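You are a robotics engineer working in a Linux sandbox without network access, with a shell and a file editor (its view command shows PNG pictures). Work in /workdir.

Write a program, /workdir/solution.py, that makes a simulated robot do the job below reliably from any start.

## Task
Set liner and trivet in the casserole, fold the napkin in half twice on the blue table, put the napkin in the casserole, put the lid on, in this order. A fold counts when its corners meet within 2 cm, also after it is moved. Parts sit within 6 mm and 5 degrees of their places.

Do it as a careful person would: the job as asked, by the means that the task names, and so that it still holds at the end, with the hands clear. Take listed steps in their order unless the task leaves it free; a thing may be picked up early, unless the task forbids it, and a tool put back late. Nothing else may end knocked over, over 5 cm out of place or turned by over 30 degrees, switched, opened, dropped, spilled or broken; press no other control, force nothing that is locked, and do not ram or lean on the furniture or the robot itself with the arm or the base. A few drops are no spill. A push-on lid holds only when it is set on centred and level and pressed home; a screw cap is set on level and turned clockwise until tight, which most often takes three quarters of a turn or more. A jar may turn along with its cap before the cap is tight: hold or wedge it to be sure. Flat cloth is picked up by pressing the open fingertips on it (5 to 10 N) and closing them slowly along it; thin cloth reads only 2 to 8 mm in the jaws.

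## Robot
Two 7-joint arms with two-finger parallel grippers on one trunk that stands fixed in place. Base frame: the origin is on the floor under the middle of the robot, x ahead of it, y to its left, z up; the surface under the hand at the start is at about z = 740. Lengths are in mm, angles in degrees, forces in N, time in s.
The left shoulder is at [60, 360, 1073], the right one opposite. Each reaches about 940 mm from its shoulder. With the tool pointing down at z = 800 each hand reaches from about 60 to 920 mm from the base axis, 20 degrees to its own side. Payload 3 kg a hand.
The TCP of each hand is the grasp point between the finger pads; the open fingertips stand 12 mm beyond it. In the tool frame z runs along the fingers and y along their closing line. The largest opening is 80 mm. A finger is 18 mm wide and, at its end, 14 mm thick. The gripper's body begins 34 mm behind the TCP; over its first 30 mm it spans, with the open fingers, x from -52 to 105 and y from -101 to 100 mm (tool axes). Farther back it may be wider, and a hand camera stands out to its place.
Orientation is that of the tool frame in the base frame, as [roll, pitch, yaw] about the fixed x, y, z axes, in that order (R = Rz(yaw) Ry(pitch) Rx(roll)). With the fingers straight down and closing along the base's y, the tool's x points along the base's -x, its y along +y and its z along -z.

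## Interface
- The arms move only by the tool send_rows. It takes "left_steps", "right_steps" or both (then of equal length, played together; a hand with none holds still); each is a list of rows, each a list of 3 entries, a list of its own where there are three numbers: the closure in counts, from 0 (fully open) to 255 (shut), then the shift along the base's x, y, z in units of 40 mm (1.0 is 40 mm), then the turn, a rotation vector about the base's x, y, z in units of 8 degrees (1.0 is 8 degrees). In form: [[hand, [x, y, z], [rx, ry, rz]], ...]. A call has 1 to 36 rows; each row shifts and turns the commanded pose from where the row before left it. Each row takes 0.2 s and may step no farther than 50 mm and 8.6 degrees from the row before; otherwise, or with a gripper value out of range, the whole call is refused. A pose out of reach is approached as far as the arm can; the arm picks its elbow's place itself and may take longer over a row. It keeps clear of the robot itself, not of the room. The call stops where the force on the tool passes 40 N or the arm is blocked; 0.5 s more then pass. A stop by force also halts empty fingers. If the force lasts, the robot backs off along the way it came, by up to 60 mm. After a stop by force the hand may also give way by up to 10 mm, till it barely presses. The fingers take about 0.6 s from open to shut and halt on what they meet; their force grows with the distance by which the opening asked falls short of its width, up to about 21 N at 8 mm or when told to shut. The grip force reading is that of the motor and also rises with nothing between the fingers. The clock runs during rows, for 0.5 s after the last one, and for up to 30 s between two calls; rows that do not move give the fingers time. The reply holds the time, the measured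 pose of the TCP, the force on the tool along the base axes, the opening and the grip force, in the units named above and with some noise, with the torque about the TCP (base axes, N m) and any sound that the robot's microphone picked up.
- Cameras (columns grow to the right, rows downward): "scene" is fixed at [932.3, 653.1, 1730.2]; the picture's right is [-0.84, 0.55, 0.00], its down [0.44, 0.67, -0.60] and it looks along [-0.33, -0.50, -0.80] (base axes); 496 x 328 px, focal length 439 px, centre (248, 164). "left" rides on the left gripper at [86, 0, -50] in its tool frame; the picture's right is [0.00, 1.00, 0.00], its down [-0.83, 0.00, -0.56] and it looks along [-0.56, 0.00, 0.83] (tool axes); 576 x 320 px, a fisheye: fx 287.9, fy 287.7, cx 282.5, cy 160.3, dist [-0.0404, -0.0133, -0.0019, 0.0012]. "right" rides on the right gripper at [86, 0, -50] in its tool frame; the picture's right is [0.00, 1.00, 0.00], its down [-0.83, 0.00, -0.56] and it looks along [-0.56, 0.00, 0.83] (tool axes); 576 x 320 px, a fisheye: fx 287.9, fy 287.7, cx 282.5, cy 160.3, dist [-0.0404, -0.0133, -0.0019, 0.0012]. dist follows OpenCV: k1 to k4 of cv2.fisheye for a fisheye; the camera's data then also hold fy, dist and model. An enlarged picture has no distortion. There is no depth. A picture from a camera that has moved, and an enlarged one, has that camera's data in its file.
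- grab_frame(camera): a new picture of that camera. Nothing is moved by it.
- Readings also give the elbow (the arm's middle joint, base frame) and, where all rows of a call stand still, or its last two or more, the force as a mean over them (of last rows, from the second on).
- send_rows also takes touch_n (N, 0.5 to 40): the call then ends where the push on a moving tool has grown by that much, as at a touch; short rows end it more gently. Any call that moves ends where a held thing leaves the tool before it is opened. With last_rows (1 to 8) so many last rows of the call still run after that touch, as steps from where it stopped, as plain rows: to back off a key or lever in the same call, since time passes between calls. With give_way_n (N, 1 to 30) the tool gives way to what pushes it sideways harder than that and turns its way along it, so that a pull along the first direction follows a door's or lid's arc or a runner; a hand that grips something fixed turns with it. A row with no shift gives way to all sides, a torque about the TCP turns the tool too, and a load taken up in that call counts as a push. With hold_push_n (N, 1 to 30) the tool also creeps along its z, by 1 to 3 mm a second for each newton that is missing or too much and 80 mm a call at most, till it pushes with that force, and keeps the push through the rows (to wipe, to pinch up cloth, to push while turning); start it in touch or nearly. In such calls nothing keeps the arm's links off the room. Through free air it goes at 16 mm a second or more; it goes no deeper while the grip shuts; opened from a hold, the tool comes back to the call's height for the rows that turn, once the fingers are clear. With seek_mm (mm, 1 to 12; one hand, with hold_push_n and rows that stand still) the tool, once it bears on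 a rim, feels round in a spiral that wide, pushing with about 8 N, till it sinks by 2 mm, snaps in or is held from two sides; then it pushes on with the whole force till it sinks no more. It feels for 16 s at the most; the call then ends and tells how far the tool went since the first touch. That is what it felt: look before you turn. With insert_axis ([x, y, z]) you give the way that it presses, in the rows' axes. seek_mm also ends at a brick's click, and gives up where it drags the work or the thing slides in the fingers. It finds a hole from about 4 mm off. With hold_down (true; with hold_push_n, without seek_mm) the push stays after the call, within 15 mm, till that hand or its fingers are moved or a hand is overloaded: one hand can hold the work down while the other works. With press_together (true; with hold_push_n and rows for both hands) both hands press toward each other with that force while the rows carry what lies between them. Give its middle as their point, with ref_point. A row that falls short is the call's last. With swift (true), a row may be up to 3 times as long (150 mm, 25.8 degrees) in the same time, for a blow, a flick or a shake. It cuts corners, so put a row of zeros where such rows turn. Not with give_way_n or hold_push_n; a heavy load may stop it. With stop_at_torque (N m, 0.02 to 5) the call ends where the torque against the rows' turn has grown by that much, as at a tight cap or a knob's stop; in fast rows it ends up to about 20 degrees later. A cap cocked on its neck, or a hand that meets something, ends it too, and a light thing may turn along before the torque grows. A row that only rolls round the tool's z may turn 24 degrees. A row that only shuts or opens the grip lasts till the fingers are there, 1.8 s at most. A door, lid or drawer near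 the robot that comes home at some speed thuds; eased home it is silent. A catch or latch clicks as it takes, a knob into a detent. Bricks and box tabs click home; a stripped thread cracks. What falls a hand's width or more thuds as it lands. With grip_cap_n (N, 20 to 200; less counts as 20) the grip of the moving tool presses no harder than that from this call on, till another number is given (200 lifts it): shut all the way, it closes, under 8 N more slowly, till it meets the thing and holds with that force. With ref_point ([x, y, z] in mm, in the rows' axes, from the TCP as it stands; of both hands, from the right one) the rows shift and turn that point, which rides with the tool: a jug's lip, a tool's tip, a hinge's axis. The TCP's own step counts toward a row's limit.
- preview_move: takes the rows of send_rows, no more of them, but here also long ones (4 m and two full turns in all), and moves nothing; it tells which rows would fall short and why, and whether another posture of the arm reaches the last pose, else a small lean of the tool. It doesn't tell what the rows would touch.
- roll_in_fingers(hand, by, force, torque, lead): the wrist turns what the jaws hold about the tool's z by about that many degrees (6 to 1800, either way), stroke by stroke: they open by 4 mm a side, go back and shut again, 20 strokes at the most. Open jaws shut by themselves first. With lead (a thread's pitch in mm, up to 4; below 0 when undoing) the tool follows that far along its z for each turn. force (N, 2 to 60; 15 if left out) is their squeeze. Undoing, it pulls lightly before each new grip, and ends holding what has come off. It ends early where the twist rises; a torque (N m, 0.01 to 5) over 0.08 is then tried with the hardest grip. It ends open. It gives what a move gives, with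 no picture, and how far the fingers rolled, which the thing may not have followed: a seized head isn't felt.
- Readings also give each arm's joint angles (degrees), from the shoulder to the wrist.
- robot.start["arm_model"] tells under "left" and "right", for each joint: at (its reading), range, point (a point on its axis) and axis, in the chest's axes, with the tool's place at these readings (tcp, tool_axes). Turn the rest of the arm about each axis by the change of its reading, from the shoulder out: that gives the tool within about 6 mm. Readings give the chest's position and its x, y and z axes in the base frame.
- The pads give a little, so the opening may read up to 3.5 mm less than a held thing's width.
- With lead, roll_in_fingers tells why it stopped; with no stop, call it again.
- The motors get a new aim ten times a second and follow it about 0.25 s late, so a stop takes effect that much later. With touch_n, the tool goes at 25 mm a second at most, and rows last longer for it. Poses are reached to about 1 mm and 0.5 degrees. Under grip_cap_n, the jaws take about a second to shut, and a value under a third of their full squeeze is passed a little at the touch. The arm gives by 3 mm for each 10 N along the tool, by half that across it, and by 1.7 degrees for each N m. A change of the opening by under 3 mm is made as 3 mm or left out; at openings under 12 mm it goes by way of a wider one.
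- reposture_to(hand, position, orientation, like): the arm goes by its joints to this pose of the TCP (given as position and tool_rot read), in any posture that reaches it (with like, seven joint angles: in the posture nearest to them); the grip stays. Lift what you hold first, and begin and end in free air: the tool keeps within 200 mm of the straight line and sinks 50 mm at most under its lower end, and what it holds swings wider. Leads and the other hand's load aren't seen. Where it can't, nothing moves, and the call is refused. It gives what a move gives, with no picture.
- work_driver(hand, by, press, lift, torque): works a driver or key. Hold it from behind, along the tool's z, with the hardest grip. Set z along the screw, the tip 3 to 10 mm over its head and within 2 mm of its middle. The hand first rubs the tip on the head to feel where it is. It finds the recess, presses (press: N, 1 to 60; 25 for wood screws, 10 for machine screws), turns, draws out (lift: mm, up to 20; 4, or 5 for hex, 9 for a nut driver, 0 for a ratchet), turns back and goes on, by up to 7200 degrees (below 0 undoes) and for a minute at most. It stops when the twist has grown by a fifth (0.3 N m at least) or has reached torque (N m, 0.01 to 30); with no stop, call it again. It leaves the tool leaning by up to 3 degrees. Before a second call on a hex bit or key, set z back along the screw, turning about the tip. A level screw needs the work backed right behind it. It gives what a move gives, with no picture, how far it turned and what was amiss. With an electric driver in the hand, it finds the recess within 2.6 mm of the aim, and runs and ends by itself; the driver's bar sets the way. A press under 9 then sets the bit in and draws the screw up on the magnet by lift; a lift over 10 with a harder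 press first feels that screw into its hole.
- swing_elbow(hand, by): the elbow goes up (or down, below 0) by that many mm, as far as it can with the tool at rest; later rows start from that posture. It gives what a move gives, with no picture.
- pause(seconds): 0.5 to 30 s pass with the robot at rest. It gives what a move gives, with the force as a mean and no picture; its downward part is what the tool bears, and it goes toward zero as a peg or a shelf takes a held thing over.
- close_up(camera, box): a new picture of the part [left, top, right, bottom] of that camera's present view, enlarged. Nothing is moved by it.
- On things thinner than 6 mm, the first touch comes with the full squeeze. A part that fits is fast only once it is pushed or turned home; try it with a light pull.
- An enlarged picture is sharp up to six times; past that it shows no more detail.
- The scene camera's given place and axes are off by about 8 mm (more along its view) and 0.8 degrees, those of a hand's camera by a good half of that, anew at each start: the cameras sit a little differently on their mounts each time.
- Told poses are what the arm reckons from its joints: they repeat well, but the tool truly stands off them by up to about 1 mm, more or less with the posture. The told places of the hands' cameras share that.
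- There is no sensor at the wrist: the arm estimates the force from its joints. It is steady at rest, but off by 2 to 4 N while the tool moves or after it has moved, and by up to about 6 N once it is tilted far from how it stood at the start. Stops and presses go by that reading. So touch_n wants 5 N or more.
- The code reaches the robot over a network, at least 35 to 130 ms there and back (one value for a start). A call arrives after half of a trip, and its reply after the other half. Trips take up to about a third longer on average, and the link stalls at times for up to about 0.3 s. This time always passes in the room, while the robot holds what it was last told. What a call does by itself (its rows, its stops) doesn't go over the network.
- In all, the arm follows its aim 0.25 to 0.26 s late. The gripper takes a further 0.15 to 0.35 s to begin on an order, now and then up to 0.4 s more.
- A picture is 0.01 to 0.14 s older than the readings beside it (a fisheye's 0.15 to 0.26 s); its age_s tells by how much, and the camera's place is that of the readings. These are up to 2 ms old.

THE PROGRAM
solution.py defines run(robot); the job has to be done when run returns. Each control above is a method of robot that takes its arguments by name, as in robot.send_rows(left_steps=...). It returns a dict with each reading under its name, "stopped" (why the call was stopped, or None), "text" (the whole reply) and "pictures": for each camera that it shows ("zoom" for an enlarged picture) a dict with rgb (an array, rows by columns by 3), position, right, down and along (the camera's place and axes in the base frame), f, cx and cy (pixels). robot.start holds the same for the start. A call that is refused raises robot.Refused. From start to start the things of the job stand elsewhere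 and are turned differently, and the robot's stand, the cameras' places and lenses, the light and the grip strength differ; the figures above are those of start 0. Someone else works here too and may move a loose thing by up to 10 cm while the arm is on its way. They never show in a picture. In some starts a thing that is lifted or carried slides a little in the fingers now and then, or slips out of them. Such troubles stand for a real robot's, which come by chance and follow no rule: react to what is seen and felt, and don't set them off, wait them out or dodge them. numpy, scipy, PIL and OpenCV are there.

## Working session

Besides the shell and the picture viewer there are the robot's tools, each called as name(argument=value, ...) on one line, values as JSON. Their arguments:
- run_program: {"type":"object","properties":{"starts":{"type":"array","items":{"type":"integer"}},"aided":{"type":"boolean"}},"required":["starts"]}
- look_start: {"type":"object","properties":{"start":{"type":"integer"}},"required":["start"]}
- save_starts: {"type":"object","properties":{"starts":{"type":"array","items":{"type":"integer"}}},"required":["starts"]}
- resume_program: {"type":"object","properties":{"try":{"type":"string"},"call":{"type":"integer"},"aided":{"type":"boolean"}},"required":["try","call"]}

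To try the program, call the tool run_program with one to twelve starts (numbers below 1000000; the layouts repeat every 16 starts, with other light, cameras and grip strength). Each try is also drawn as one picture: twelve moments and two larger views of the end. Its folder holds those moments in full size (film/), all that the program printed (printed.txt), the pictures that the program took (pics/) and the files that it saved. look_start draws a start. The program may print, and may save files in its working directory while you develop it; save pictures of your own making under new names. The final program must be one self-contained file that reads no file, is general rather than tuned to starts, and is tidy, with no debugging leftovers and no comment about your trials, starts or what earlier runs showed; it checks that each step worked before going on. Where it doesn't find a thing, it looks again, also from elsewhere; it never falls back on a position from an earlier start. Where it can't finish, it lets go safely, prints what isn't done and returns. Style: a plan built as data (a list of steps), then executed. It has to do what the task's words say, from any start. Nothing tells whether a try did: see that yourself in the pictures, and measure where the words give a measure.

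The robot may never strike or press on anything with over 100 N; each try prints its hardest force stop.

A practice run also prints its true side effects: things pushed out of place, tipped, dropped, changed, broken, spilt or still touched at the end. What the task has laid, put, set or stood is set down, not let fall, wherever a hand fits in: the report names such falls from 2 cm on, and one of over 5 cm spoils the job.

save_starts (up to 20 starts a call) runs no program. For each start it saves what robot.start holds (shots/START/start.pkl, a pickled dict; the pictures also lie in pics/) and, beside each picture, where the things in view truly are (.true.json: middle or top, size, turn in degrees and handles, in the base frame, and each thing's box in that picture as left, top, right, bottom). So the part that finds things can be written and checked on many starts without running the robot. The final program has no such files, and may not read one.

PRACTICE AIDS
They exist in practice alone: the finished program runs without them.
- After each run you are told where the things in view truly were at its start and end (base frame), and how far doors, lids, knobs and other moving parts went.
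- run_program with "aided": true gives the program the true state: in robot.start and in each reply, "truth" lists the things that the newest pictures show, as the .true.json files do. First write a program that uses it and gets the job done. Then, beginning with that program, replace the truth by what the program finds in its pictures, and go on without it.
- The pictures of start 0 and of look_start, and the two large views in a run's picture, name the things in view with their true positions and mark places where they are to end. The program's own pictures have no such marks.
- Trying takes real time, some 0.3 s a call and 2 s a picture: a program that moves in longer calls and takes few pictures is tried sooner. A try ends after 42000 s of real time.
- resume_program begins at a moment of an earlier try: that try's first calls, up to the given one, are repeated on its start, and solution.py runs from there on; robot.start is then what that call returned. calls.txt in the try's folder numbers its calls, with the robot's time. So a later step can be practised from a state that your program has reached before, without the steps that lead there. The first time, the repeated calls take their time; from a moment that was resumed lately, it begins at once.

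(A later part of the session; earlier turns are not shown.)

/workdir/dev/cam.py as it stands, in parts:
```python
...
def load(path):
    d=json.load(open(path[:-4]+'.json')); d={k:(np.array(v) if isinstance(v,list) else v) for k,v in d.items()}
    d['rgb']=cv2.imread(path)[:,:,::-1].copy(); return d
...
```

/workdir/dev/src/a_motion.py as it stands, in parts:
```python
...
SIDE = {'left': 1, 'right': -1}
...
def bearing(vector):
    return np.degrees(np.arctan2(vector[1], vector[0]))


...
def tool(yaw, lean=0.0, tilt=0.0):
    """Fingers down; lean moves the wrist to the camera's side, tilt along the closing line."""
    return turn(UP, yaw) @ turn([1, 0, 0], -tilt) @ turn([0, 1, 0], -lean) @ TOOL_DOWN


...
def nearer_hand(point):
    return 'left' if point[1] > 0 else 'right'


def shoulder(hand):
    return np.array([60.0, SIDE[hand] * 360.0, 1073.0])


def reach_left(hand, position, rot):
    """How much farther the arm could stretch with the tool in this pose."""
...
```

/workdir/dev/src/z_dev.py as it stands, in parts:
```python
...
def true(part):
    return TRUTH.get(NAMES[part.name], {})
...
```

```bash
cd /workdir; ls runs | tail -20; for s in 4 5 6 10; do echo "=== $s"; cat runs/027_start$s/log.txt | cut -c1-230; cat runs/027_start$s/printed.txt; done
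```

```text
025_start44
025_start46
025_start8
025_start9
026_start12
026_start14
026_start24
026_start25
026_start28
026_start30
026_start40
026_start41
026_start44
026_start46
026_start8
026_start9
027_start10
027_start4
027_start5
027_start6
=== 4
    0 #0 == find the things
   25 #17 survey casserole [  0. -13.] liner [4. 2.] trivet [ 3. -8.] lid [1. 6.] napkin [  2.4 -10.7]
   25 #17 == calibrate the left camera
   30 #20  edge 328.40497796214675
   30 #20  cloth [511.  86.] line 93.3 256x254 box [-129.  132. -139.  120.] own [[130,120],[-129,114],[-127,-138],[132,-139]] S 363 top 7.0
   48 #35 mount [ 8.3 -2.4  1.5] [ 0.6 -2.9  3.4] scatter 0.28
   48 #35 == calibrate the right camera
   52 #38  cloth [521.  87.] line 93.7 256x253 box [-129.  129. -129.  129.] own [[129,129],[-129,125],[-129,-126],[129,-129]] S 363 top 7.0
   74 #54 mount [-2.3 -5.5  2.3] [ 3.5  3.4 -5.6] scatter 0.31
   74 #54 == set the liner in the casserole
   79 #57  rim casserole  [-0.  -0.2] grow -0.6
   83 #60  rim liner  [-0.7  0. ] grow 0.2
   86 #63  rim liner close [-0.1  0.3] grow 1.0
   92 #65  picked liner right 2.4 [ 440.7 -504.6  783.5] yaw 90
   96 #67    STOP stopped in row 6 (right hand): the held thing left the tool; the commanded pose is now the measured one [320.9, 480.0, 1079.9] [440.0, -504.7, 872.3]
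   99 #69 !! trouble
  102 #72  rim casserole  [-0.2  0.1] grow -0.6
  106 #75  rim liner  [-0.6 -0.7] grow 0.2
  109 #78  rim liner close [ 0.2 -0.4] grow 1.1
  114 #80  picked liner right 2.4 [ 442.4 -502.2  783.1] yaw 90
  129 #89  held liner off guess [ 1.2 -4.  -1.2] tilt 0.8 su 0.68 grow 0.5 err [-0.6 -0.4 -0.3] true tilt 1
  136 #96  held liner off guess [ 0.3 -1.3 -1. ] tilt 0.5 su 0.70 grow 0.8 err [ 0.  -0.6 -1. ] true tilt 0
  141 #100  lowered liner above seat 16.2 [-1.  0. 24.] 0
  153 #107   seatfit liner [0.8 0.8] su 0.97 grow 0.3 [1. 0. 7.] 0
  153 #107 == set the trivet in the liner
  155 #110   seatfit liner [1.1 1.2] su 0.96 grow 0.4 [1. 0. 7.] 0
  155 #110  rim liner  [-0.4  0. ] grow 0.4
  158 #113  rim trivet  [-0.5 -0.1] grow 1.0
  163 #116  rim trivet close [ 1.1 -1.6] grow 1.8
  168 #118  picked trivet left 3.6 [501.3 509.  757.3] yaw -0
  187 #128  held trivet off guess [-0.   1.3 -0.8] tilt 12.4 su 0.68 grow 1.1 err [-0.7  0.4 -0. ] true tilt 12
  193 #132  lowered trivet above seat 24.0 [ 1. -1. 18.] 12
  205 #139   seatfit trivet [ 3.3 -7.2] su 0.25 grow -0.5 [ 1.  3. -6.] 0
  205 #139 !! trouble
  207 #142   seatfit liner [1.5 1.3] su 0.97 grow 0.2 [1. 1. 7.] 0
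  207 #142  rim liner  [ 0.1 -0.8] grow 0.2
  211 #145  rim trivet  None grow 0.2
  257 #178 !! trouble
  261 #181   seatfit liner [1.3 1.2] su 1.00 grow 0.3 [1. 1. 7.] 0
  261 #181  rim liner  [-0.1 -0.7] grow 0.3
  307 #214 !! trouble
  311 #216 end
set the liner in the casserole: stopped in row 6 (right hand): the held thing left the tool; the commanded pose is now the measured one
set the trivet in the liner: the trivet is not seated
set the trivet in the liner: the trivet is not to be seen
set the trivet in the liner: the trivet is not to be seen
Not done: set the trivet in the liner; fold the napkin in half; fold the napkin in half again; put the napkin in the casserole; put the lid on
=== 5
    0 #0 == find the things
   10 #9 survey casserole [-4. -2.] liner [-6.  1.] trivet [ 7. -4.] lid [ 7. -2.] napkin [8.4 2.6]
   10 #9 == calibrate the left camera
   17 #13  edge 342.43429532081814
   17 #13  cloth [519.  83.] line 93.6 252x249 box [-126.  134. -131.  127.] own [[133,127],[-126,122],[-124,-129],[134,-131]] S 363 top 7.0
   34 #28 mount [ 2.7 -5.2 -7.9] [ 1.  -0.3  1.7] scatter 0.33
   34 #28 == calibrate the right camera
   38 #31  cloth [522.  88.] line 93.7 257x253 box [-130.  129. -129.  130.] own [[129,130],[-130,125],[-129,-126],[129,-129]] S 363 top 7.0
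   60 #47 mount [ 1.9  3.8 -3.9] [2.9 1.2 2.4] scatter 0.31
   60 #47 == set the liner in the casserole
   65 #50  rim casserole  [-0.7  0.6] grow -0.4
   68 #53  rim liner  [-0.   0.3] grow 0.9
   72 #56  rim liner close [1.9 0.6] grow 2.5
   77 #58  picked liner right 2.0 [ 435.4 -520.7  782.5] yaw 90
   92 #67  held liner off guess [ 1.   4.6 -0.6] tilt 0.4 su 0.69 grow 0.6 err [-0.2  0.   0.3] true tilt 0
  101 #74  held liner off guess [-0.5 -0.   0. ] tilt 0.2 su 0.66 grow 0.5 err [ 0.3  0.9 -0.1] true tilt 0
  105 #76    STOP stopped in row 6 (right hand): the force on the tool passed its limit at 40 N (the readings are from after the [598.5, -76.4, 1106.8] [393.7, -247.5, 808.2]
  106 #78  lowered liner above seat 17.6 [ 0.  0. 25.] 0
  118 #85   seatfit liner [-0.7 -0.6] su 0.95 grow 0.7 [1. 0. 7.] 0
  118 #85 == set the trivet in the liner
  120 #88   seatfit liner [ 0.8 -0.6] su 0.97 grow 0.7 [1. 0. 7.] 0
  120 #88  rim liner  [-0.6  0.3] grow 0.7
  124 #91  rim trivet  [-0.7  0.2] grow 1.1
  129 #94  rim trivet close [ 0.3 -1.9] grow 2.0
  134 #96  picked trivet left 2.5 [439.4 523.  758.3] yaw -0
  154 #106  held trivet off guess [-3.7 -0.8 -0.2] tilt 12.0 su 0.62 grow 1.4 err [-0.4 -0.   1. ] true tilt 12
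  161 #113  held trivet off guess [ 0.5 -0.3  0.2] tilt 12.1 su 0.63 grow 1.4 err [-0.3  0.3  1.4] true tilt 12
  166 #117  lowered trivet above seat 25.0 [ 2. -1. 13.] 11
  179 #124   seatfit trivet [1.3 1.3] su 0.90 grow 0.0 [ 3.  1. -6.] 0
  179 #124 == fold the napkin in half
  187 #128  cloth [522.  87.] line 93.7 257x254 box [-130.  129. -128.  130.] own [[129,130],[-130,126],[-129,-126],[129,-128]] S 363 top 7.0
  212 #139  pinch True w [1.7 1.7] before [127.  129.5 123.5 129.5] gathered [16.  20.  14.5 19. ] true [-20. -17.  14.  17.]
  226 #145  release [1.7 1.7] S 260
  238 #152  cloth [526.  86.] line 134.6 125x257 box [ -64.   62. -127.  130.] own [[-59,-129],[-56,131],[-64,130],[-63,-127]] S 260 top 13.0
  238 #152 == fold the napkin in half again
  240 #155  cloth [526.  86.] line 134.8 125x257 box [ -64.   62. -127.  130.] own [[-60,-129],[-55,131],[-63,130],[-64,-127]] S 260 top 13.0
  264 #166  pinch False w [4.2 7.3] before [153.5 153.5 129.  135. ] gathered [15.5 16.  19.  17.5] true [ 18. -18. -18.  17.]
  272 #169 !! trouble
  278 #173  cloth [520.  80.] line 131.9 126x256 box [ -65.   62. -126.  129.] own [[-62,-127],[-60,130],[-64,129],[-65,-126]] S 257 top 11.0
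  296 #184  pinch True w [2.2 3.1] before [146.5 148.  127.5 132.5] gathered [21.5 16.  16.  18. ] true [ 15. -18. -18.  15.]
  312 #190  release [2.2 3.1] S 11
  324 #197  cloth [532.  79.] line 80.4 127x128 box [-64.  64. -62.  63.] own [[-62,-65],[-60,-60],[-66,-54],[-64,-62]] S 12 top 20.0
  324 #197 == put the napkin in the casserole
  331 #201   seatfit liner [1.6 1.1] su 1.01 grow 0.7 [1. 1. 7.] 0
  331 #201  rim liner  [-0.1 -0.8] grow 0.7
  338 #205  cloth [532.  78.] line 80.3 129x130 box [-64.  64. -62.  63.] own [[-61,-65],[-59,-60],[-65,-54],[-64,-62]] S 12 top 20.0
  353 #211  scoop [2.2 4.2]
  371 #217  release [2.2 4.2] S 10
  384 #224  cloth [ 502. -242.] line 72.8 125x124 box [-64.  65. -65.  62.] own [[-63,-63],[-61,-62],[-65,-57],[-64,-64]] S 9 top 34.0
  384 #224 == put the lid on
  386 #227   seatfit liner [-0.4 -0.6] su 1.02 grow 0.7 [-1.  1.  7.] 0
  386 #227  rim liner  [-0.  -0.4] grow 0.7
  394 #231  rim lid  [1.2 0. ] grow 1.1
  401 #234  rim lid close None grow 1.1
  403 #235 !! trouble
  407 #236 end
fold the napkin in half again: the pinch gathered the napkin unevenly
put the lid on: the lid has been moved
Not done: put the lid on
=== 6
    0 #0 == find the things
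   10 #9 survey casserole [2. 0.] liner [ 0. -6.] trivet [-1. 18.] lid [5. 8.] napkin [5.7 6. ]
   10 #9 == calibrate the left camera
   16 #12  edge 345.728058684831
   16 #12  cloth [529. 136.] line 94.1 261x258 box [-127.  132. -122.  136.] own [[132,136],[-126,134],[-127,-118],[131,-122]] S 363 top 7.0
   33 #27 mount [-3.4 -4.2  6.8] [ 1.8  5.8 -4. ] scatter 0.27
   33 #27 == calibrate the right camera
   37 #30  cloth [521. 138.] line 93.7 256x254 box [-130.  129. -129.  129.] own [[129,129],[-130,125],[-129,-127],[129,-129]] S 363 top 7.0
   57 #46 mount [ 1.8  1.5 -1.8] [-0.9 -4.9  0.3] scatter 0.31
   57 #46 == set the liner in the casserole
   62 #49  rim casserole  [-0.7  0.3] grow -0.4
   65 #52  rim liner  [0.3 0.8] grow 0.7
   69 #55  rim liner close [1.8 0.9] grow 1.9
   74 #57  picked liner right 2.0 [ 500.2 -472.9  783.7] yaw 90
   88 #66  held liner off guess [ 1.5  5.  -1.3] tilt 0.8 su 0.67 grow 0.5 err [0.3 1.  0.3] true tilt 1
   95 #73  held liner off guess [ 0.5 -0.7  0.2] tilt 0.6 su 0.68 grow 0.8 err [ 0.4 -0.2  0.1] true tilt 0
  100 #77  lowered liner above seat 16.4 [-2.  1. 24.] 0
  112 #84   seatfit liner [ 1.2 -0.1] su 0.92 grow 0.5 [2. 0. 7.] 0
  112 #84 == set the trivet in the liner
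  114 #87   seatfit liner [ 1.2 -0.6] su 0.89 grow 0.5 [2. 0. 7.] 0
  114 #87  rim liner  [-0.4  0.5] grow 0.5
  118 #90  rim trivet  None grow -1.0
  122 #93 survey trivet [1. 0.]
  125 #96  rim trivet  [-0.1  0.5] grow 1.1
  130 #99  rim trivet close [ 1.9 -1.2] grow 2.0
  134 #101  picked trivet left 3.1 [627.2 528.7 757.5] yaw 0
  155 #111  held trivet off guess [ 3.8  0.6 -0.8] tilt 12.3 su 0.62 grow 1.1 err [-1.   0.1  1.3] true tilt 12
  163 #118  held trivet off guess [0.3 0.1 0.2] tilt 12.2 su 0.66 grow 1.2 err [0.1 0.6 0.9] true tilt 12
  169 #122  lowered trivet above seat 25.5 [ 2. -1. 13.] 11
  182 #129   seatfit trivet [-0.5  1.3] su 0.94 grow 0.0 [ 1.  1. -6.] 0
  182 #129 == fold the napkin in half
  190 #133  cloth [522. 137.] line 93.8 257x253 box [-130.  129. -129.  129.] own [[129,129],[-130,125],[-129,-126],[129,-129]] S 363 top 7.0
  199 #137  slid [-1.3 20. ]
  204 #141  cloth [522. 155.] line 93.7 256x253 box [-129.  129. -130.  129.] own [[129,129],[-129,126],[-129,-126],[129,-130]] S 364 top 4.0
  224 #152  pinch True w [2. 2.] before [128.  125.  124.5 126.5] gathered [18.  17.  15.5 15.5] true [-18. -18.  15.  19.]
  238 #158  release [2. 2.] S 260
  252 #165  cloth [525. 151.] line 135.2 125x256 box [ -64.   62. -129.  129.] own [[-61,-129],[-58,130],[-64,129],[-64,-129]] S 260 top 12.0
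  252 #165 == fold the napkin in half again
  254 #168  cloth [525. 151.] line 135.2 125x257 box [ -64.   63. -129.  129.] own [[-60,-130],[-57,130],[-64,129],[-64,-129]] S 260 top 12.0
  274 #179  pinch True w [2.  2.3] before [156.5 152.  131.  131. ] gathered [12. 14. 21. 17.] true [ 15. -20. -21.  20.]
  291 #185  release [2. 2.] S 18
  306 #192  cloth [537. 144.] line 75.7 122x123 box [-61.  61. -65.  63.] own [[-58,-65],[-51,-62],[-64,-48],[-66,-55]] S 18 top 25.0
  306 #192 == put the napkin in the casserole
  313 #196   seatfit liner [0.8 0.3] su 0.99 grow 0.6 [1. 1. 7.] 0
  313 #196  rim liner  [-0.   0.6] grow 0.6
  321 #200  cloth [536. 143.] line 75.4 125x126 box [-61.  62. -65.  62.] own [[-58,-65],[-50,-62],[-63,-49],[-65,-56]] S 18 top 25.0
  337 #206  scoop [3.1 3.1]
  357 #212  release [3.1 2.3] S 23
  369 #219  cloth [ 570. -161.] line 76.5 121x122 box [-62.  58. -69.  66.] own [[-58,-69],[-60,-66],[-68,-50],[-64,-60]] S 22 top 44.0
  369 #219 == put the lid on
  371 #222   seatfit liner [0.1 1.2] su 1.01 grow 0.5 [0. 1. 7.] 0
  371 #222  rim liner  [-0.4  0.7] grow 0.5
  379 #226  rim lid  [ 0.9 -0.2] grow 1.0
  379 #226 !! trouble
  383 #227 end
put the lid on: the lid is out of reach
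Not done: put the lid on
=== 10
    0 #0 == find the things
   50 #33 survey casserole [ 8. -8.] liner [  4. -12.] trivet [5. 8.] lid [11. -8.] napkin [8.3 0.2]
   50 #33 == calibrate the left camera
   56 #36  edge 391.3305356702049
   56 #36  cloth [562.  74.] line 90.6 260x257 box [-122.  137. -127.  131.] own [[137,131],[-122,128],[-122,-124],[136,-127]] S 363 top 7.0
   76 #51 mount [ 0.  -3.   6.1] [-4.2  2.  -1.5] scatter 0.36
   76 #51 == calibrate the right camera
   80 #54  cloth [561.  80.] line 90.5 256x252 box [-129.  130. -128.  130.] own [[130,130],[-129,126],[-128,-126],[130,-128]] S 363 top 7.0
  102 #70 mount [-2.  -3.6 11.4] [-0.3 -4.3  4.5] scatter 0.36
  102 #70 == set the liner in the casserole
  107 #73  rim casserole  [-0.4 -0.6] grow -0.4
  110 #76  rim liner  [ 0.4 -0.4] grow 0.6
  115 #79  rim liner close [0. 3.] grow -0.7
  120 #81  picked liner right 2.9 [ 428.9 -524.   782.7] yaw 90
  136 #90  held liner off guess [2.7 4.4 0.4] tilt 0.5 su 0.67 grow 0.1 err [0.6 0.5 1.2] true tilt 1
  144 #97  held liner off guess [-0.4 -0.3 -0.7] tilt 0.4 su 0.66 grow 0.2 err [ 0.5 -0.3  0.6] true tilt 0
  148 #99    STOP stopped in row 6 (right hand): the force on the tool passed its limit at 40 N (the readings are from after the [621.2, -59.9, 1108.6] [432.4, -238.9, 808.7]
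  149 #101  lowered liner above seat 18.7 [ 0. -1. 24.] 0
  162 #108   seatfit liner [ 0.2 -0.5] su 0.97 grow 0.5 [ 1. -1.  7.] 0
  162 #108 == set the trivet in the liner
  164 #111   seatfit liner [ 1.1 -0.8] su 0.97 grow 0.6 [ 1. -1.  7.] 0
  164 #111  rim liner  [0.9 0. ] grow 0.6
  167 #114  rim trivet  None grow -0.8
  171 #117 survey trivet [ 1. -2.]
  175 #120  rim trivet  [ 0.5 -0.4] grow 0.9
  180 #123  rim trivet close [ 1.9 -1.1] grow 1.7
  185 #125  picked trivet left 2.9 [588.6 477.6 758.2] yaw -0
  206 #135  held trivet off guess [ 2.9 -1.  -0.3] tilt 13.3 su 0.66 grow 0.9 err [ 1.1 -0.7  0.6] true tilt 13
  214 #142  held trivet off guess [-0.  -0.3 -0.9] tilt 11.7 su 0.71 grow 1.1 err [ 0.7 -0.2  0.7] true tilt 11
  219 #146  lowered trivet above seat 24.4 [ 1.  0. 18.] 11
  231 #153   seatfit trivet [ 3.7 -5.1] su 0.23 grow -0.2 [ 1.  3. -6.] 0
  231 #153 !! trouble
  234 #156   seatfit liner [ 0.9 -0.4] su 1.01 grow 0.5 [2. 0. 7.] 0
  234 #156  rim liner  [-0.3 -0.5] grow 0.5
  238 #159  rim trivet  None grow -0.5
  287 #192 survey trivet [ 13. -61.]
  290 #195  rim trivet  None grow -1.1
  337 #228 survey trivet [ 11. -63.]
  341 #231  rim trivet  None grow 1.0
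  388 #264 survey trivet [ 11. -63.]
  393 #267  rim trivet  None grow 0.5
  393 #267 !! trouble
  395 #270   seatfit liner [ 1.3 -0.8] su 1.02 grow 0.5 [2. 0. 7.] 0
  395 #270  rim liner  [-0.  -0.3] grow 0.5
  444 #303 survey trivet [ 13. -61.]
  449 #306  rim trivet  None grow 0.7
  499 #339 survey trivet [ 13. -63.]
  503 #342  rim trivet  None grow -1.2
  549 #375 survey trivet [ 11. -65.]
  553 #378  rim trivet  None grow 0.7
  602 #411 survey trivet [ 15. -61.]
  607 #414  rim trivet  None grow 1.0
  607 #414 !! trouble
  611 #416 end
set the trivet in the liner: the trivet is not seated
set the trivet in the liner: the trivet is not to be found
set the trivet in the liner: the trivet is not to be found
Not done: set the trivet in the liner; fold the napkin in half; fold the napkin in half again; put the napkin in the casserole; put the lid on
```

View /workdir/start0/pics/000_scene.png

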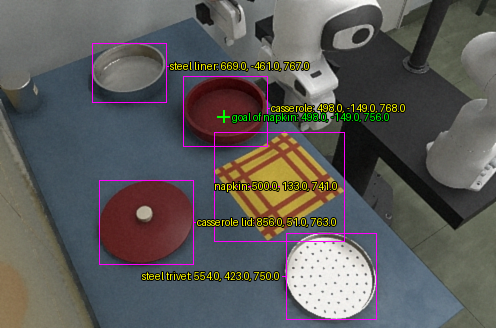

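```bash
cd /workdir; cat dev/lib.py; cat dev/mont.py; ls shots/0 shots/0/pics; cat shots/0/pics/000_scene.true.json | head -120
```

```text
import json,cv2,numpy as np,glob,time
src=''.join(open('/workdir/dev/src/'+f).read() for f in ('a_motion.py','b_vision.py'))
exec(src)
from cam import load,project
np.set_printoptions(precision=1,suppress=True,linewidth=200)
def V(path,mount=np.zeros(6),gains=None):
    p=load(path)
    if gains is None:
        first=sorted(glob.glob(path.rsplit('/',1)[0]+'/*_'+path.rsplit('_',1)[1]))[0]; gains=colour_gains(load(first)['rgb'])
    return View(p,gains,np.array(mount,float))
def draw(v,pts,col,im=None,S=2):
    if im is None: im=cv2.resize(v.picture['rgb'][:,:,::-1],None,fx=S,fy=S,interpolation=cv2.INTER_CUBIC)
    c=dict(v.picture,position=v.eye,right=v.axes[0],down=v.axes[1],along=v.axes[2])
    for u in project(c,pts): cv2.circle(im,(int(u[0]*S),int(u[1]*S)),1,col,-1)
    return im
import sys,cv2,numpy as np
def mont(files,out,cols=3,scale=1.0,flip=False):
    ims=[cv2.imread(f) for f in files]
    if flip: ims=[cv2.rotate(i,cv2.ROTATE_180) for i in ims]
    ims=[cv2.resize(i,None,fx=scale,fy=scale,interpolation=cv2.INTER_CUBIC if scale>1 else cv2.INTER_AREA) for i in ims]
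    H=max(i.shape[0] for i in ims);W=max(i.shape[1] for i in ims)
    rows=(len(ims)+cols-1)//cols
    M=np.zeros((rows*H,cols*W,3),np.uint8)
    for k,(i,f) in enumerate(zip(ims,files)):
        y,x=k//cols*H,k%cols*W
        M[y:y+i.shape[0],x:x+i.shape[1]]=i
        cv2.putText(M,f.split('/')[-1][:-4],(x+3,y+14),0,0.45,(0,255,255),1)
    cv2.imwrite(out,M)
if __name__=='__main__':
    a=sys.argv[1:]
    mont(a[3:],a[0],int(a[1]),abs(float(a[2])),float(a[2])<0)
shots/0:
pics
start.pkl

shots/0/pics:
000_left.json
000_left.png
000_left.true.json
000_right.json
000_right.png
000_right.true.json
000_scene.json
000_scene.png
000_scene.true.json
{"time_s": 0.0, "things": [{"name": "casserole", "centre": [498.0, -149.0, 768.0], "size": [248.0, 248.0, 56.0], "yaw": -96.0, "tilt": 0, "foot_top_z": [740.0, 796.0], "box": [183, 76, 267, 146]}, {"name": "steel liner", "centre": [669.0, -461.0, 767.0], "size": [232.0, 232.0, 54.0], "yaw": -122.0, "tilt": 0, "foot_top_z": [740.0, 794.0], "handles": [[576.0, -402.0, 780.0]], "box": [92, 43, 166, 102]}, {"name": "steel trivet", "centre": [554.0, 423.0, 750.0], "size": [210.0, 210.0, 20.0], "yaw": 29.0, "tilt": 0, "foot_top_z": [740.0, 760.0], "handles": [[605.0, 333.0, 754.0]], "box": [286, 233, 376, 319]}, {"name": "napkin", "centre": [500.0, 133.0, 741.0], "corners": [[632.0, 8.0, 743.0], [626.0, 267.0, 742.0], [367.0, 257.0, 741.0], [380.0, -2.0, 742.0]], "top_z": 747.0, "own_corners": [[367.0, 257.0, 741.0], [380.0, -2.0, 742.0], [632.0, 8.0, 743.0], [626.0, 267.0, 742.0]], "lies_open": 1.0, "box": [214, 132, 344, 241]}, {"name": "blue table", "top": [700.0, 0.0, 740.0], "size": [1280.0, 700.0], "yaw": -90.0}, {"name": "casserole", "top": [498.0, -149.0, 756.0], "size": [160.0, 160.0], "yaw": -96.0}, {"name": "casserole lid", "centre":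 [856.0, 51.0, 763.0], "size": [240.0, 240.0, 46.0], "yaw": -134.0, "tilt": 0, "foot_top_z": [740.0, 786.0], "handles": [[856.0, 51.0, 778.0]], "box": [99, 180, 193, 264]}]}
```

```bash
cd /workdir/dev; cat > t5.py <<'E'
from lib import *
import pickle
for s in range(16):
    T={t['name']:t for t in json.load(open(f'../shots/{s}/pics/000_scene.true.json'))['things'] if 'centre' in t}
    st=pickle.load(open(f'../shots/{s}/start.pkl','rb'))
    tb=[t for t in json.load(open(f'../shots/{s}/pics/000_scene.true.json'))['things'] if t['name']=='blue table']
    c=np.array(T['casserole lid']['centre']); c[2]=777
    h=nearer_hand(c)
    R=[(reach_left(h,c,tool(bearing(c-shoulder(h))-180*SIDE[h],-l)),l) for l in range(0,70,2)]
    print(s,'lid',c[:2],h,'dist %.0f'%np.linalg.norm(c-shoulder(h)),'best %.0f @%d'%max(R),'cass',T['casserole']['centre'][:2],'nap',T['napkin']['centre'][:2],'lin',T['steel liner']['centre'][:2],'tri',T['steel trivet']['centre'][:2],st['chest position'],tb[0]['top'][:2] if tb else '',tb[0]['yaw'] if tb else '')
st=pickle.load(open(f'../shots/0/start.pkl','rb')); print(st['arm_model']['left'])
E
python3 t5.py
```

```text
0 lid [856.  51.] left dist 904 best 36 @48 cass [498.0, -149.0] nap [500.0, 133.0] lin [669.0, -461.0] tri [554.0, 423.0] [0.0, -0.1, 1073.1] [700.0, 0.0] -90.0
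1 lid [857.   0.] right dist 923 best 17 @48 cass [540.0, -216.0] nap [520.0, 88.0] lin [477.0, -517.0] tri [647.0, 396.0] [-0.1, -0.0, 1072.9] [700.0, -50.0] -90.0
2 lid [844.  65.] left dist 888 best 51 @48 cass [496.0, -159.0] nap [520.0, 138.0] lin [523.0, -466.0] tri [578.0, 430.0] [0.1, -0.1, 1073.1] [700.0, 0.0] -90.0
3 lid [850. -39.] right dist 903 best 37 @48 cass [482.0, -195.0] nap [520.0, 88.0] lin [469.0, -516.0] tri [603.0, 375.0] [0.0, -0.1, 1072.9] [700.0, -50.0] -90.0
4 lid [867.  42.] left dist 917 best 23 @48 cass [492.0, -195.0] nap [520.0, 88.0] lin [550.0, -504.0] tri [501.0, 406.0] [-0.0, 0.0, 1073.2] [700.0, -50.0] -90.0
5 lid [821.  22.] left dist 884 best 56 @48 cass [504.0, -244.0] nap [520.0, 88.0] lin [544.0, -521.0] tri [439.0, 422.0] [0.0, 0.2, 1072.9] [700.0, -50.0] -90.0
6 lid [879.  20.] left dist 935 best 5 @48 cass [582.0, -172.0] nap [520.0, 138.0] lin [608.0, -474.0] tri [627.0, 426.0] [0.0, 0.1, 1072.9] [700.0, 0.0] -90.0
7 lid [902. 143.] left dist 919 best 21 @48 cass [624.0, -67.0] nap [620.0, 238.0] lin [652.0, -337.0] tri [688.0, 542.0] [-0.0, -0.0, 1073.1] [800.0, 100.0] -90.0
8 lid [822.  41.] left dist 878 best 62 @48 cass [494.0, -245.0] nap [482.0, 34.0] lin [493.0, -565.0] tri [643.0, 386.0] [0.0, 0.1, 1073.0] [700.0, -100.0] -90.0
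9 lid [ 912. -101.] right dist 938 best 2 @48 cass [550.0, -176.0] nap [570.0, 138.0] lin [523.0, -487.0] tri [671.0, 473.0] [-0.0, -0.0, 1073.2] [750.0, 0.0] -90.0
10 lid [ 897. -172.] right dist 907 best 32 @48 cass [542.0, -234.0] nap [559.0, 81.0] lin [536.0, -524.0] tri [589.0, 376.0] [0.1, -0.1, 1072.9] [750.0, -50.0] -90.0
11 lid [828. -72.] right dist 872 best 68 @48 cass [508.0, -188.0] nap [487.0, 113.0] lin [588.0, -511.0] tri [541.0, 359.0] [-0.0, -0.0, 1073.1] [700.0, -50.0] -90.0
12 lid [894. 166.] left dist 906 best 34 @48 cass [582.0, -53.0] nap [494.0, 243.0] lin [595.0, -346.0] tri [665.0, 528.0] [-0.1, 0.1, 1073.1] [700.0, 100.0] -90.0
13 lid [855. 178.] left dist 868 best 72 @48 cass [542.0, -111.0] nap [482.0, 177.0] lin [550.0, -445.0] tri [540.0, 488.0] [-0.2, 0.0, 1073.1] [700.0, 50.0] -90.0
14 lid [882. 107.] left dist 910 best 30 @48 cass [563.0, -42.0] nap [545.0, 233.0] lin [593.0, -367.0] tri [511.0, 587.0] [-0.1, 0.0, 1073.1] [750.0, 100.0] -90.0
15 lid [850.  70.] left dist 892 best 48 @48 cass [499.0, -134.0] nap [520.0, 188.0] lin [487.0, -423.0] tri [630.0, 499.0] [-0.0, -0.1, 1073.0] [700.0, 50.0] -90.0
{'at': [15.96, -8.76, 4.81, 126.26, 0.79, 62.48, 20.31], 'range': [[-164.0, 164.0], [-99.0, 99.0], [-164.0, 164.0], [6.0, 174.0], [-164.0, 164.0], [-33.0, 179.0], [-209.0, 119.0]], 'point': [[60.0, 360.0, 0.0], [60.0, 360.0, 0.0], [13.7, 373.2, 312.3], [89.9, 344.2, 324.8], [444.6, 211.6, 220.5], [444.6, 211.6, 220.5], [527.1, 181.1, 113.5]], 'axis': [[0.0, 0.0, -1.0], [0.2749, 0.9615, 0.0], [0.1464, -0.0419, -0.9883], [0.3536, 0.9353, 0.0128], [-0.8316, 0.308, 0.4621], [0.3476, 0.9376, 0.0005], [-0.0001, -0.0004, 1.0]], 'slides': [False, False, False, False, False, False, False], 'tcp': [527.2, 181.1, 13.5], 'tool_axes': [[-1.0, 0.0006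, -0.0001], [0.0006, 1.0, 0.0004], [0.0001, 0.0004, -1.0]]}
```

```bash
cd /workdir; cat dev/sum.py | head -30; for d in runs/026_start12 runs/026_start40 runs/025_start8; do echo $d; cat $d/printed.txt | cut -c1-260 | head -20; done; sed -n 1,131p dev/src/x_run.py | grep -n "cfg\|CFG\|VAR" | head -20
```

```text
import json,pickle,cv2,numpy as np
ims={'scene':[], 'left':[], 'right':[]}
for s in range(16):
    T={}
    for c in ims:
        for t in json.load(open(f'shots/{s}/pics/000_{c}.true.json'))['things']:
            T[t['name']+('_top' if 'top' in t else '')]=t
        ims[c].append(cv2.imread(f'shots/{s}/pics/000_{c}.png'))
    st=pickle.load(open(f'shots/{s}/start.pkl','rb'))
    print('---',s, st['left_position'],st['right_position'], st['chest position'], st['pictures']['scene']['position'])
    for k,t in T.items():
        print('  ',k,{a:b for a,b in t.items() if a not in('name','box','own_corners','tilt','lies_open')})
for c in ims:
    print([i.shape for i in ims[c]])
    try:
        cv2.imwrite(f'dev/all_{c}.png',np.vstack([np.hstack(ims[c][4*i:4*i+4]) for i in range(4)]))
    except Exception as e: print(e)
for k,v in st.items():
    if k!='pictures': print(k,v)
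print({k:v for k,v in st['pictures']['left'].items() if k!='rgb'})
runs/026_start12
V k=9
 pinched 1.7 1.7 [ 13.  14. -12. -14.] ERR1 al [-1. -4.] lat [-1. -1.] top 12.0
P seq 38 32 13 [2 2 1 1] [18 18  5 14] 2.2 2.0 lat [ 0 -1]
P sim 32 32 11  [16  9  4 13] 2.2 2.0 lat [ 1 -1]
P seq 44 36 10 [4 3 0 2] [23 17  8 15] 2.2 2.0 lat [-1 -5]
P sim 38 38 14  [18 20 13 13] 4.8 5.3 lat [-1 -4]
P seq 38 28 8 [1 3 0 1] [14 11  3 12] 4.2 2.0 lat [ 3 -2]
P sim 45 45 11  [24 22 15 17] 3.1 3.1 lat [ 4 -2]
runs/026_start40
V k=5
 pinched 1.9 1.9 [ 14.  14. -13. -15.] ERR1 al [-7. -4.] lat [0. 0.] top 12.0
P seq 44 36 10 [1 1 1 1] [20 19 15 16] 2.7 3.2 lat [ 0 -1]
P sim 38 38 14  [34 19 16 14] 5.7 3.5 lat [4 0]
P seq 38 28 8 [2 3 1 1] [16  8  4 11] 5.1 1.9 lat [3 0]
P sim 45 45 11  [27 20 14 13] 2.7 4.9 lat [6 1]
P seq 38 32 13 [ 2  3 -1 -1] [18 19  9  9] 4.3 6.5 lat [3 2]
P sim 32 32 11  [16 16 13 13] 5.7 2.4 lat [3 2]
runs/025_start8
V k=11 tilt1=22 st=16 b=14 h=18
 pinched 1.9 1.9 [ 12.  15. -12. -15.] ERR1 al [-7. -4.] lat [0. 0.] top 12.0
 gathered [18. 18. 15. 16.] (4.8, 2.9)
 fold2  w4.8/2.7 S11 al[ 5  3 -3 -5] lat[ 3 -2 -1  0] top26
 free   w43.7/43.7 S11 al[ 5  3 -3 -5] lat[ 3 -3 -1  0] top21
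 scoop  w2.2/4.1 S12 al[ 6  3 -4 -5] lat[ 3 -2 -1  0] top37
 laid   w2.0/3.9 S13 al[ 7  3 -6 -5] lat[ 0 -4  1  3] top55
 in     w80.1/80.1 S14 al[ 8  3 -5 -6] lat[ 0 -4  1  2] top30
  centre off 7
```

```bash
cd /workdir; for d in runs/02[2345]_start*; do echo "$d $(grep -E 'ERR1' $d/printed.txt | sed 's/.*ERR1//' | tr -d '\n') | $(grep -E '^ *gathered' $d/printed.txt | sed 's/gathered//' | tr -d '\n') | $(grep -E '^ *(fold2)' $d/printed.txt | cut -c8-24| tr -d '\n') | $(grep -E '^ *(scoop)' $d/printed.txt | cut -c8-22| tr -d '\n') | $(grep -E '^ *(in )' $d/printed.txt | cut -c19-24| tr -d '\n')" | tr -s ' ' | cut -c6-170; done; echo; cat runs/026_start*/printed.txt | grep '^P sim' | sort -k3,5 | tr -s ' ' | cut -c7-
```

```text
022_start12 al [-1. -6.] lat [-4. -3.] | | | | 
022_start14 al [ 8. -8.] lat [-10. -8.] | | | | 
022_start24 al [ -5. -11.] lat [-4. -4.] | | | | 
022_start25 al [-6. -6.] lat [-1. -2.] | | | | 
022_start28 al [-4. -7.] lat [-3. -3.] | | | | 
022_start30 al [ -2. -19.] lat [-11. -11.] | | | | 
022_start40 al [-8. -5.] lat [-1. -1.] | | | | 
022_start41 al [-10. -4.] lat [0. 1.] | | | | 
022_start44 al [-11. -4.] lat [1. 4.] | | | | 
022_start46 al [-1. -8.] lat [-3. -4.] | | | | 
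022_start8 al [-6. -4.] lat [ 0. -1.] | | | | 
022_start9 al [-5. -4.] lat [ 1. -1.] | | | | 
023_start12 al [-8. -4.] lat [1. 0.] top 19.0 | [26. 26. 22. 21.] (2.0, 9.5) [27. 26. 25. 25.] (3.1, 2.8) | w80.1/80.1 S26 a | | S32 a
023_start14 al [-5. -3.] lat [-1. -1.] top 20.0 | [30. 30. 25. 24.] (6.6, 9.4) [32. 31. 25. 25.] (5.8, 7.0) [29. 29. 25. 25.] (4.4, 9.2) [33. 33. 25. 26.] (6.5, 7.0)
023_start24 al [-32. -6.] lat [-15. -7.] top 20.0 | [32. 23. 28. 34.] (1.8, 2.8) [44. 27. 22. 26.] (2.2, 3.5) | w79.5/79.8 S52 a | | S34 a
023_start25 al [-9. -4.] lat [2. 1.] top 15.0 | [28. 28. 23. 24.] (5.3, 10.7) [29. 27. 23. 23.] (4.0, 10.7) [30. 28. 23. 25.] (7.5, 10.7) [34. 27. 24. 26.] (7.3, 3.5
023_start28 al [ 3. -6.] lat [ -4. -11.] top 21.0 | [30. 30. 26. 25.] (6.5, 6.5) | w80.0/80.0 S32 a | | S44 a
023_start30 al [ 8. -5.] lat [-8. -9.] top 21.0 | [25. 21. 18. 20.] (5.0, 9.0) [30. 21. 18. 23.] (4.8, 2.8) | w79.8/79.5 S27 a | | S34 a
023_start40 al [-46. -9.] lat [-15. -12.] top 17.0 | [36. 24. 25. 25.] (1.6, 5.4) [31. 26. 15. 22.] (2.2, 3.0) | w79.7/79.9 S64 a | | 
023_start41 al [-23. -24.] lat [-37. -14.] top 32.0 | [31. 30. 23. 29.] (2.0, 2.4) [27. 27. 23. 33.] (2.2, 3.1) | w80.1/79.7 S39 a | | S54 a
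023_start44 al [-42. -10.] lat [-11. -6.] top 20.0 | [35. 31. 18. 27.] (1.3, 10.1) [33. 25. 17. 23.] (1.3, 8.7) [23. 21. 13. 12.] (4.2, 8.0) [25. 25. 23. 21.] (2.1, 
023_start46 al [-8. -3.] lat [-1. 0.] top 18.0 | [25. 25. 23. 23.] (7.0, 9.5) [30. 30. 25. 26.] (6.2, 4.0) | w79.8/80.0 S24 a | | S37 a
023_start8 | | | | 
023_start9 al [-8. -2.] lat [2. 1.] top 15.0 | [33. 28. 24. 24.] (3.5, 3.0) | w79.7/79.9 S46 a | | S169 
024_start12 al [-7. -5.] lat [1. 1.] top 13.0 | [18. 18. 15. 16.] (2.2, 2.8) | w2.2/2.8 S14 al[ | | 
024_start14 al [-9. -5.] lat [2. 1.] top 13.0 | [21. 21. 16. 14.] (4.4, 5.1) | w4.2/2.6 S11 al[ | | 
024_start24 al [-5. -6.] lat [-8. -6.] top 18.0 | [19. 16. 6. 13.] (6.5, 2.0) [18. 8. 7. 15.] (2.2, 2.0) [21. 14. 8. 9.] (1.8, 1.8) [14. 18. 11. 14.] (2.2, 6.8) | w2
024_start25 al [-8. -3.] lat [2. 1.] top 13.0 | [17. 18. 14. 15.] (2.5, 5.5) | w2.5/3.0 S10 al[ | | 
024_start28 al [-6. -3.] lat [0. 0.] top 12.0 | [23. 21. 14. 14.] (2.5, 3.4) | w2.5/3.1 S14 al[ | | 
024_start30 al [-8. -5.] lat [2. 1.] top 13.0 | [20. 20. 15. 15.] (2.2, 2.8) | w2.2/2.8 S12 al[ | | 
024_start40 al [-8. -5.] lat [0. 1.] top 13.0 | [22. 20. 15. 15.] (2.7, 3.2) | w2.7/3.0 S13 al[ | | 
024_start41 al [-6. -6.] lat [1. 0.] top 12.0 | [21. 19. 16. 16.] (4.6, 3.7) | w4.4/2.6 S15 al[ | | 
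024_start44 al [-5. -2.] lat [-1. -1.] top 11.0 | [20. 19. 16. 16.] (5.3, 3.0) | w2.5/2.9 S15 al[ | | 
024_start46 al [-6. -4.] lat [1. 0.] top 13.0 | [19. 18. 16. 16.] (5.5, 3.0) | w2.5/3.0 S16 al[ | | 
024_start8 al [-7. -4.] lat [0. 1.] top 13.0 | [18. 17. 16. 16.] (2.4, 2.7) | w2.2/2.7 S13 al[ | w0.0/3.6 S26 a | 
024_start9 al [-6. -4.] lat [ 1. -1.] top 13.0 | [21. 19. 15. 15.] (2.4, 4.3) | w2.4/2.7 S10 al[ | | 
025_start12 al [-7. -4.] lat [1. 0.] top 13.0 | [19. 19. 16. 16.] (2.2, 2.8) | w2.2/2.8 S10 al[ | w2.2/3.4 S12 a | S10 a
025_start14 al [-3. -7.] lat [-3. -3.] top 14.0 | [20. 10. 6. 14.] (5.3, 1.9) [16. 16. 6. 15.] (2.2, 1.9) [14. 16. 13. 16.] (2.4, 3.2) | w2.4/2.0 S89 al[ | w0.0/1.5 
025_start24 al [-8. -4.] lat [-1. 0.] top 12.0 | [20. 9. 5. 16.] (2.2, 2.0) [13. 13. 16. 16.] (5.0, 2.0) | w4.5/2.0 S76 al[ | w2.0/1.5 S73 a | S85 a
025_start25 al [-6. -4.] lat [1. 1.] top 13.0 | [20. 18. 13. 15.] (2.5, 4.7) | w2.3/3.0 S11 al[ | w2.6/3.5 S 9 a | S 7 a
025_start28 al [-8. -5.] lat [1. 1.] top 13.0 | [20. 19. 15. 15.] (4.6, 4.0) | w4.5/3.8 S10 al[ | w2.5/3.8 S10 a | S13 a
025_start30 al [-4. -7.] lat [-2. -3.] top 14.0 | [20. 10. 6. 14.] (2.2, 2.0) [16. 13. 9. 13.] (5.0, 3.9) | w2.2/2.0 S76 al[ | w2.2/9.2 S81 a | S89 a
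025_start40 al [-4. -5.] lat [-2. -1.] top 12.0 | [19. 9. 8. 16.] (4.9, 1.9) [15. 9. 8. 13.] (4.6, 4.1) [16. 16. 6. 12.] (4.6, 1.9) [17. 14. 6. 15.] (5.1, 3.5) | | |
025_start41 al [-7. -5.] lat [ 0. -1.] top 13.0 | [21. 20. 15. 14.] (4.8, 2.7) | w2.2/2.6 S15 al[ | w1.9/1.9 S20 a | S38 a
025_start44 al [-2. -4.] lat [-1. -1.] top 12.0 | [18. 10. 8. 16.] (4.6, 2.1) [15. 7. 8. 16.] (4.8, 4.2) [18. 10. 5. 13.] (4.6, 2.1) [16. 9. 6. 13.] (4.2, 4.9) | | |
025_start46 al [-1. -6.] lat [-3. -2.] top 14.0 | [20. 9. 6. 16.] (4.0, 2.0) [14. 8. 8. 15.] (4.5, 4.2) [16. 18. 14. 13.] (4.0, 7.0) [33. 19. 13. 12.] (4.8, 4.0) | w
025_start8 al [-7. -4.] lat [0. 0.] top 12.0 | [18. 18. 15. 16.] (4.8, 2.9) | w4.8/2.7 S11 al[ | w2.2/4.1 S12 a | S14 a
025_start9 al [-7. -4.] lat [1. 0.] top 13.0 | [19. 19. 16. 16.] (4.6, 4.3) | w2.4/2.7 S10 al[ | w2.2/3.5 S10 a | S 9 a

32 32 11 [13 9 6 10] 2.5 6.7 lat [-5 -7]
32 32 11 [16 9 4 13] 2.2 2.0 lat [ 1 -1]
32 32 11 [16 9 6 13] 2.5 2.0 lat [2 0]
32 32 11 [16 16 13 13] 5.7 2.4 lat [3 2]
32 32 11 [17 11 5 13] 2.2 1.9 lat [4 1]
32 32 11 [17 16 7 13] 2.5 2.0 lat [-1 -4]
32 32 11 [17 17 10 11] 2.5 2.0 lat [-2 -3]
32 32 11 [17 17 13 12] 2.4 1.9 lat [ 0 -3]
32 32 11 [18 11 4 12] 2.4 2.0 lat [4 4]
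32 32 11 [18 18 11 11] 2.3 2.2 lat [ 1 -3]
32 32 11 [18 18 11 12] 2.4 1.9 lat [-1 -3]
32 32 11 [19 19 12 12] 2.5 2.4 lat [-1 -2]
38 38 14 [18 18 13 14] 2.2 5.3 lat [-1 -4]
38 38 14 [18 18 14 14] 2.5 6.5 lat [-4 -4]
38 38 14 [18 20 13 13] 4.8 5.3 lat [-1 -4]
38 38 14 [19 18 9 14] 2.2 6.2 lat [-2 -4]
38 38 14 [19 18 13 13] 4.6 4.3 lat [ 0 -5]
38 38 14 [19 18 13 14] 5.9 6.1 lat [ 1 -1]
38 38 14 [19 20 11 16] 4.2 4.8 lat [5 2]
38 38 14 [20 20 13 13] 4.8 6.2 lat [-3 -4]
38 38 14 [21 14 4 15] 2.4 1.9 lat [4 2]
38 38 14 [22 19 14 26] 7.0 2.4 lat [ 3 -10]
38 38 14 [26 21 13 13] 4.4 4.4 lat [2 1]
38 38 14 [34 19 16 14] 5.7 3.5 lat [4 0]
45 45 11 [17 18 17 19] 3.1 2.5 lat [2 1]
45 45 11 [18 19 11 16] 3.2 2.0 lat [ 3 -2]
45 45 11 [18 19 16 23] 4.8 4.5 lat [-2 -7]
45 45 11 [18 19 17 21] 4.1 4.3 lat [-1 -5]
45 45 11 [19 18 16 16] 1.7 10.3 lat [-8 -8]
45 45 11 [20 19 13 22] 3.7 4.8 lat [ 4 -4]
45 45 11 [21 20 13 13] 4.8 6.8 lat [5 3]
45 45 11 [21 21 14 21] 3.1 4.8 lat [ 2 -4]
45 45 11 [21 21 16 17] 5.1 3.2 lat [ 3 -1]
45 45 11 [23 22 15 14] 2.5 3.8 lat [ 0 -1]
45 45 11 [24 22 15 17] 3.1 3.1 lat [ 4 -2]
45 45 11 [27 20 14 13] 2.7 4.9 lat [6 1]
```

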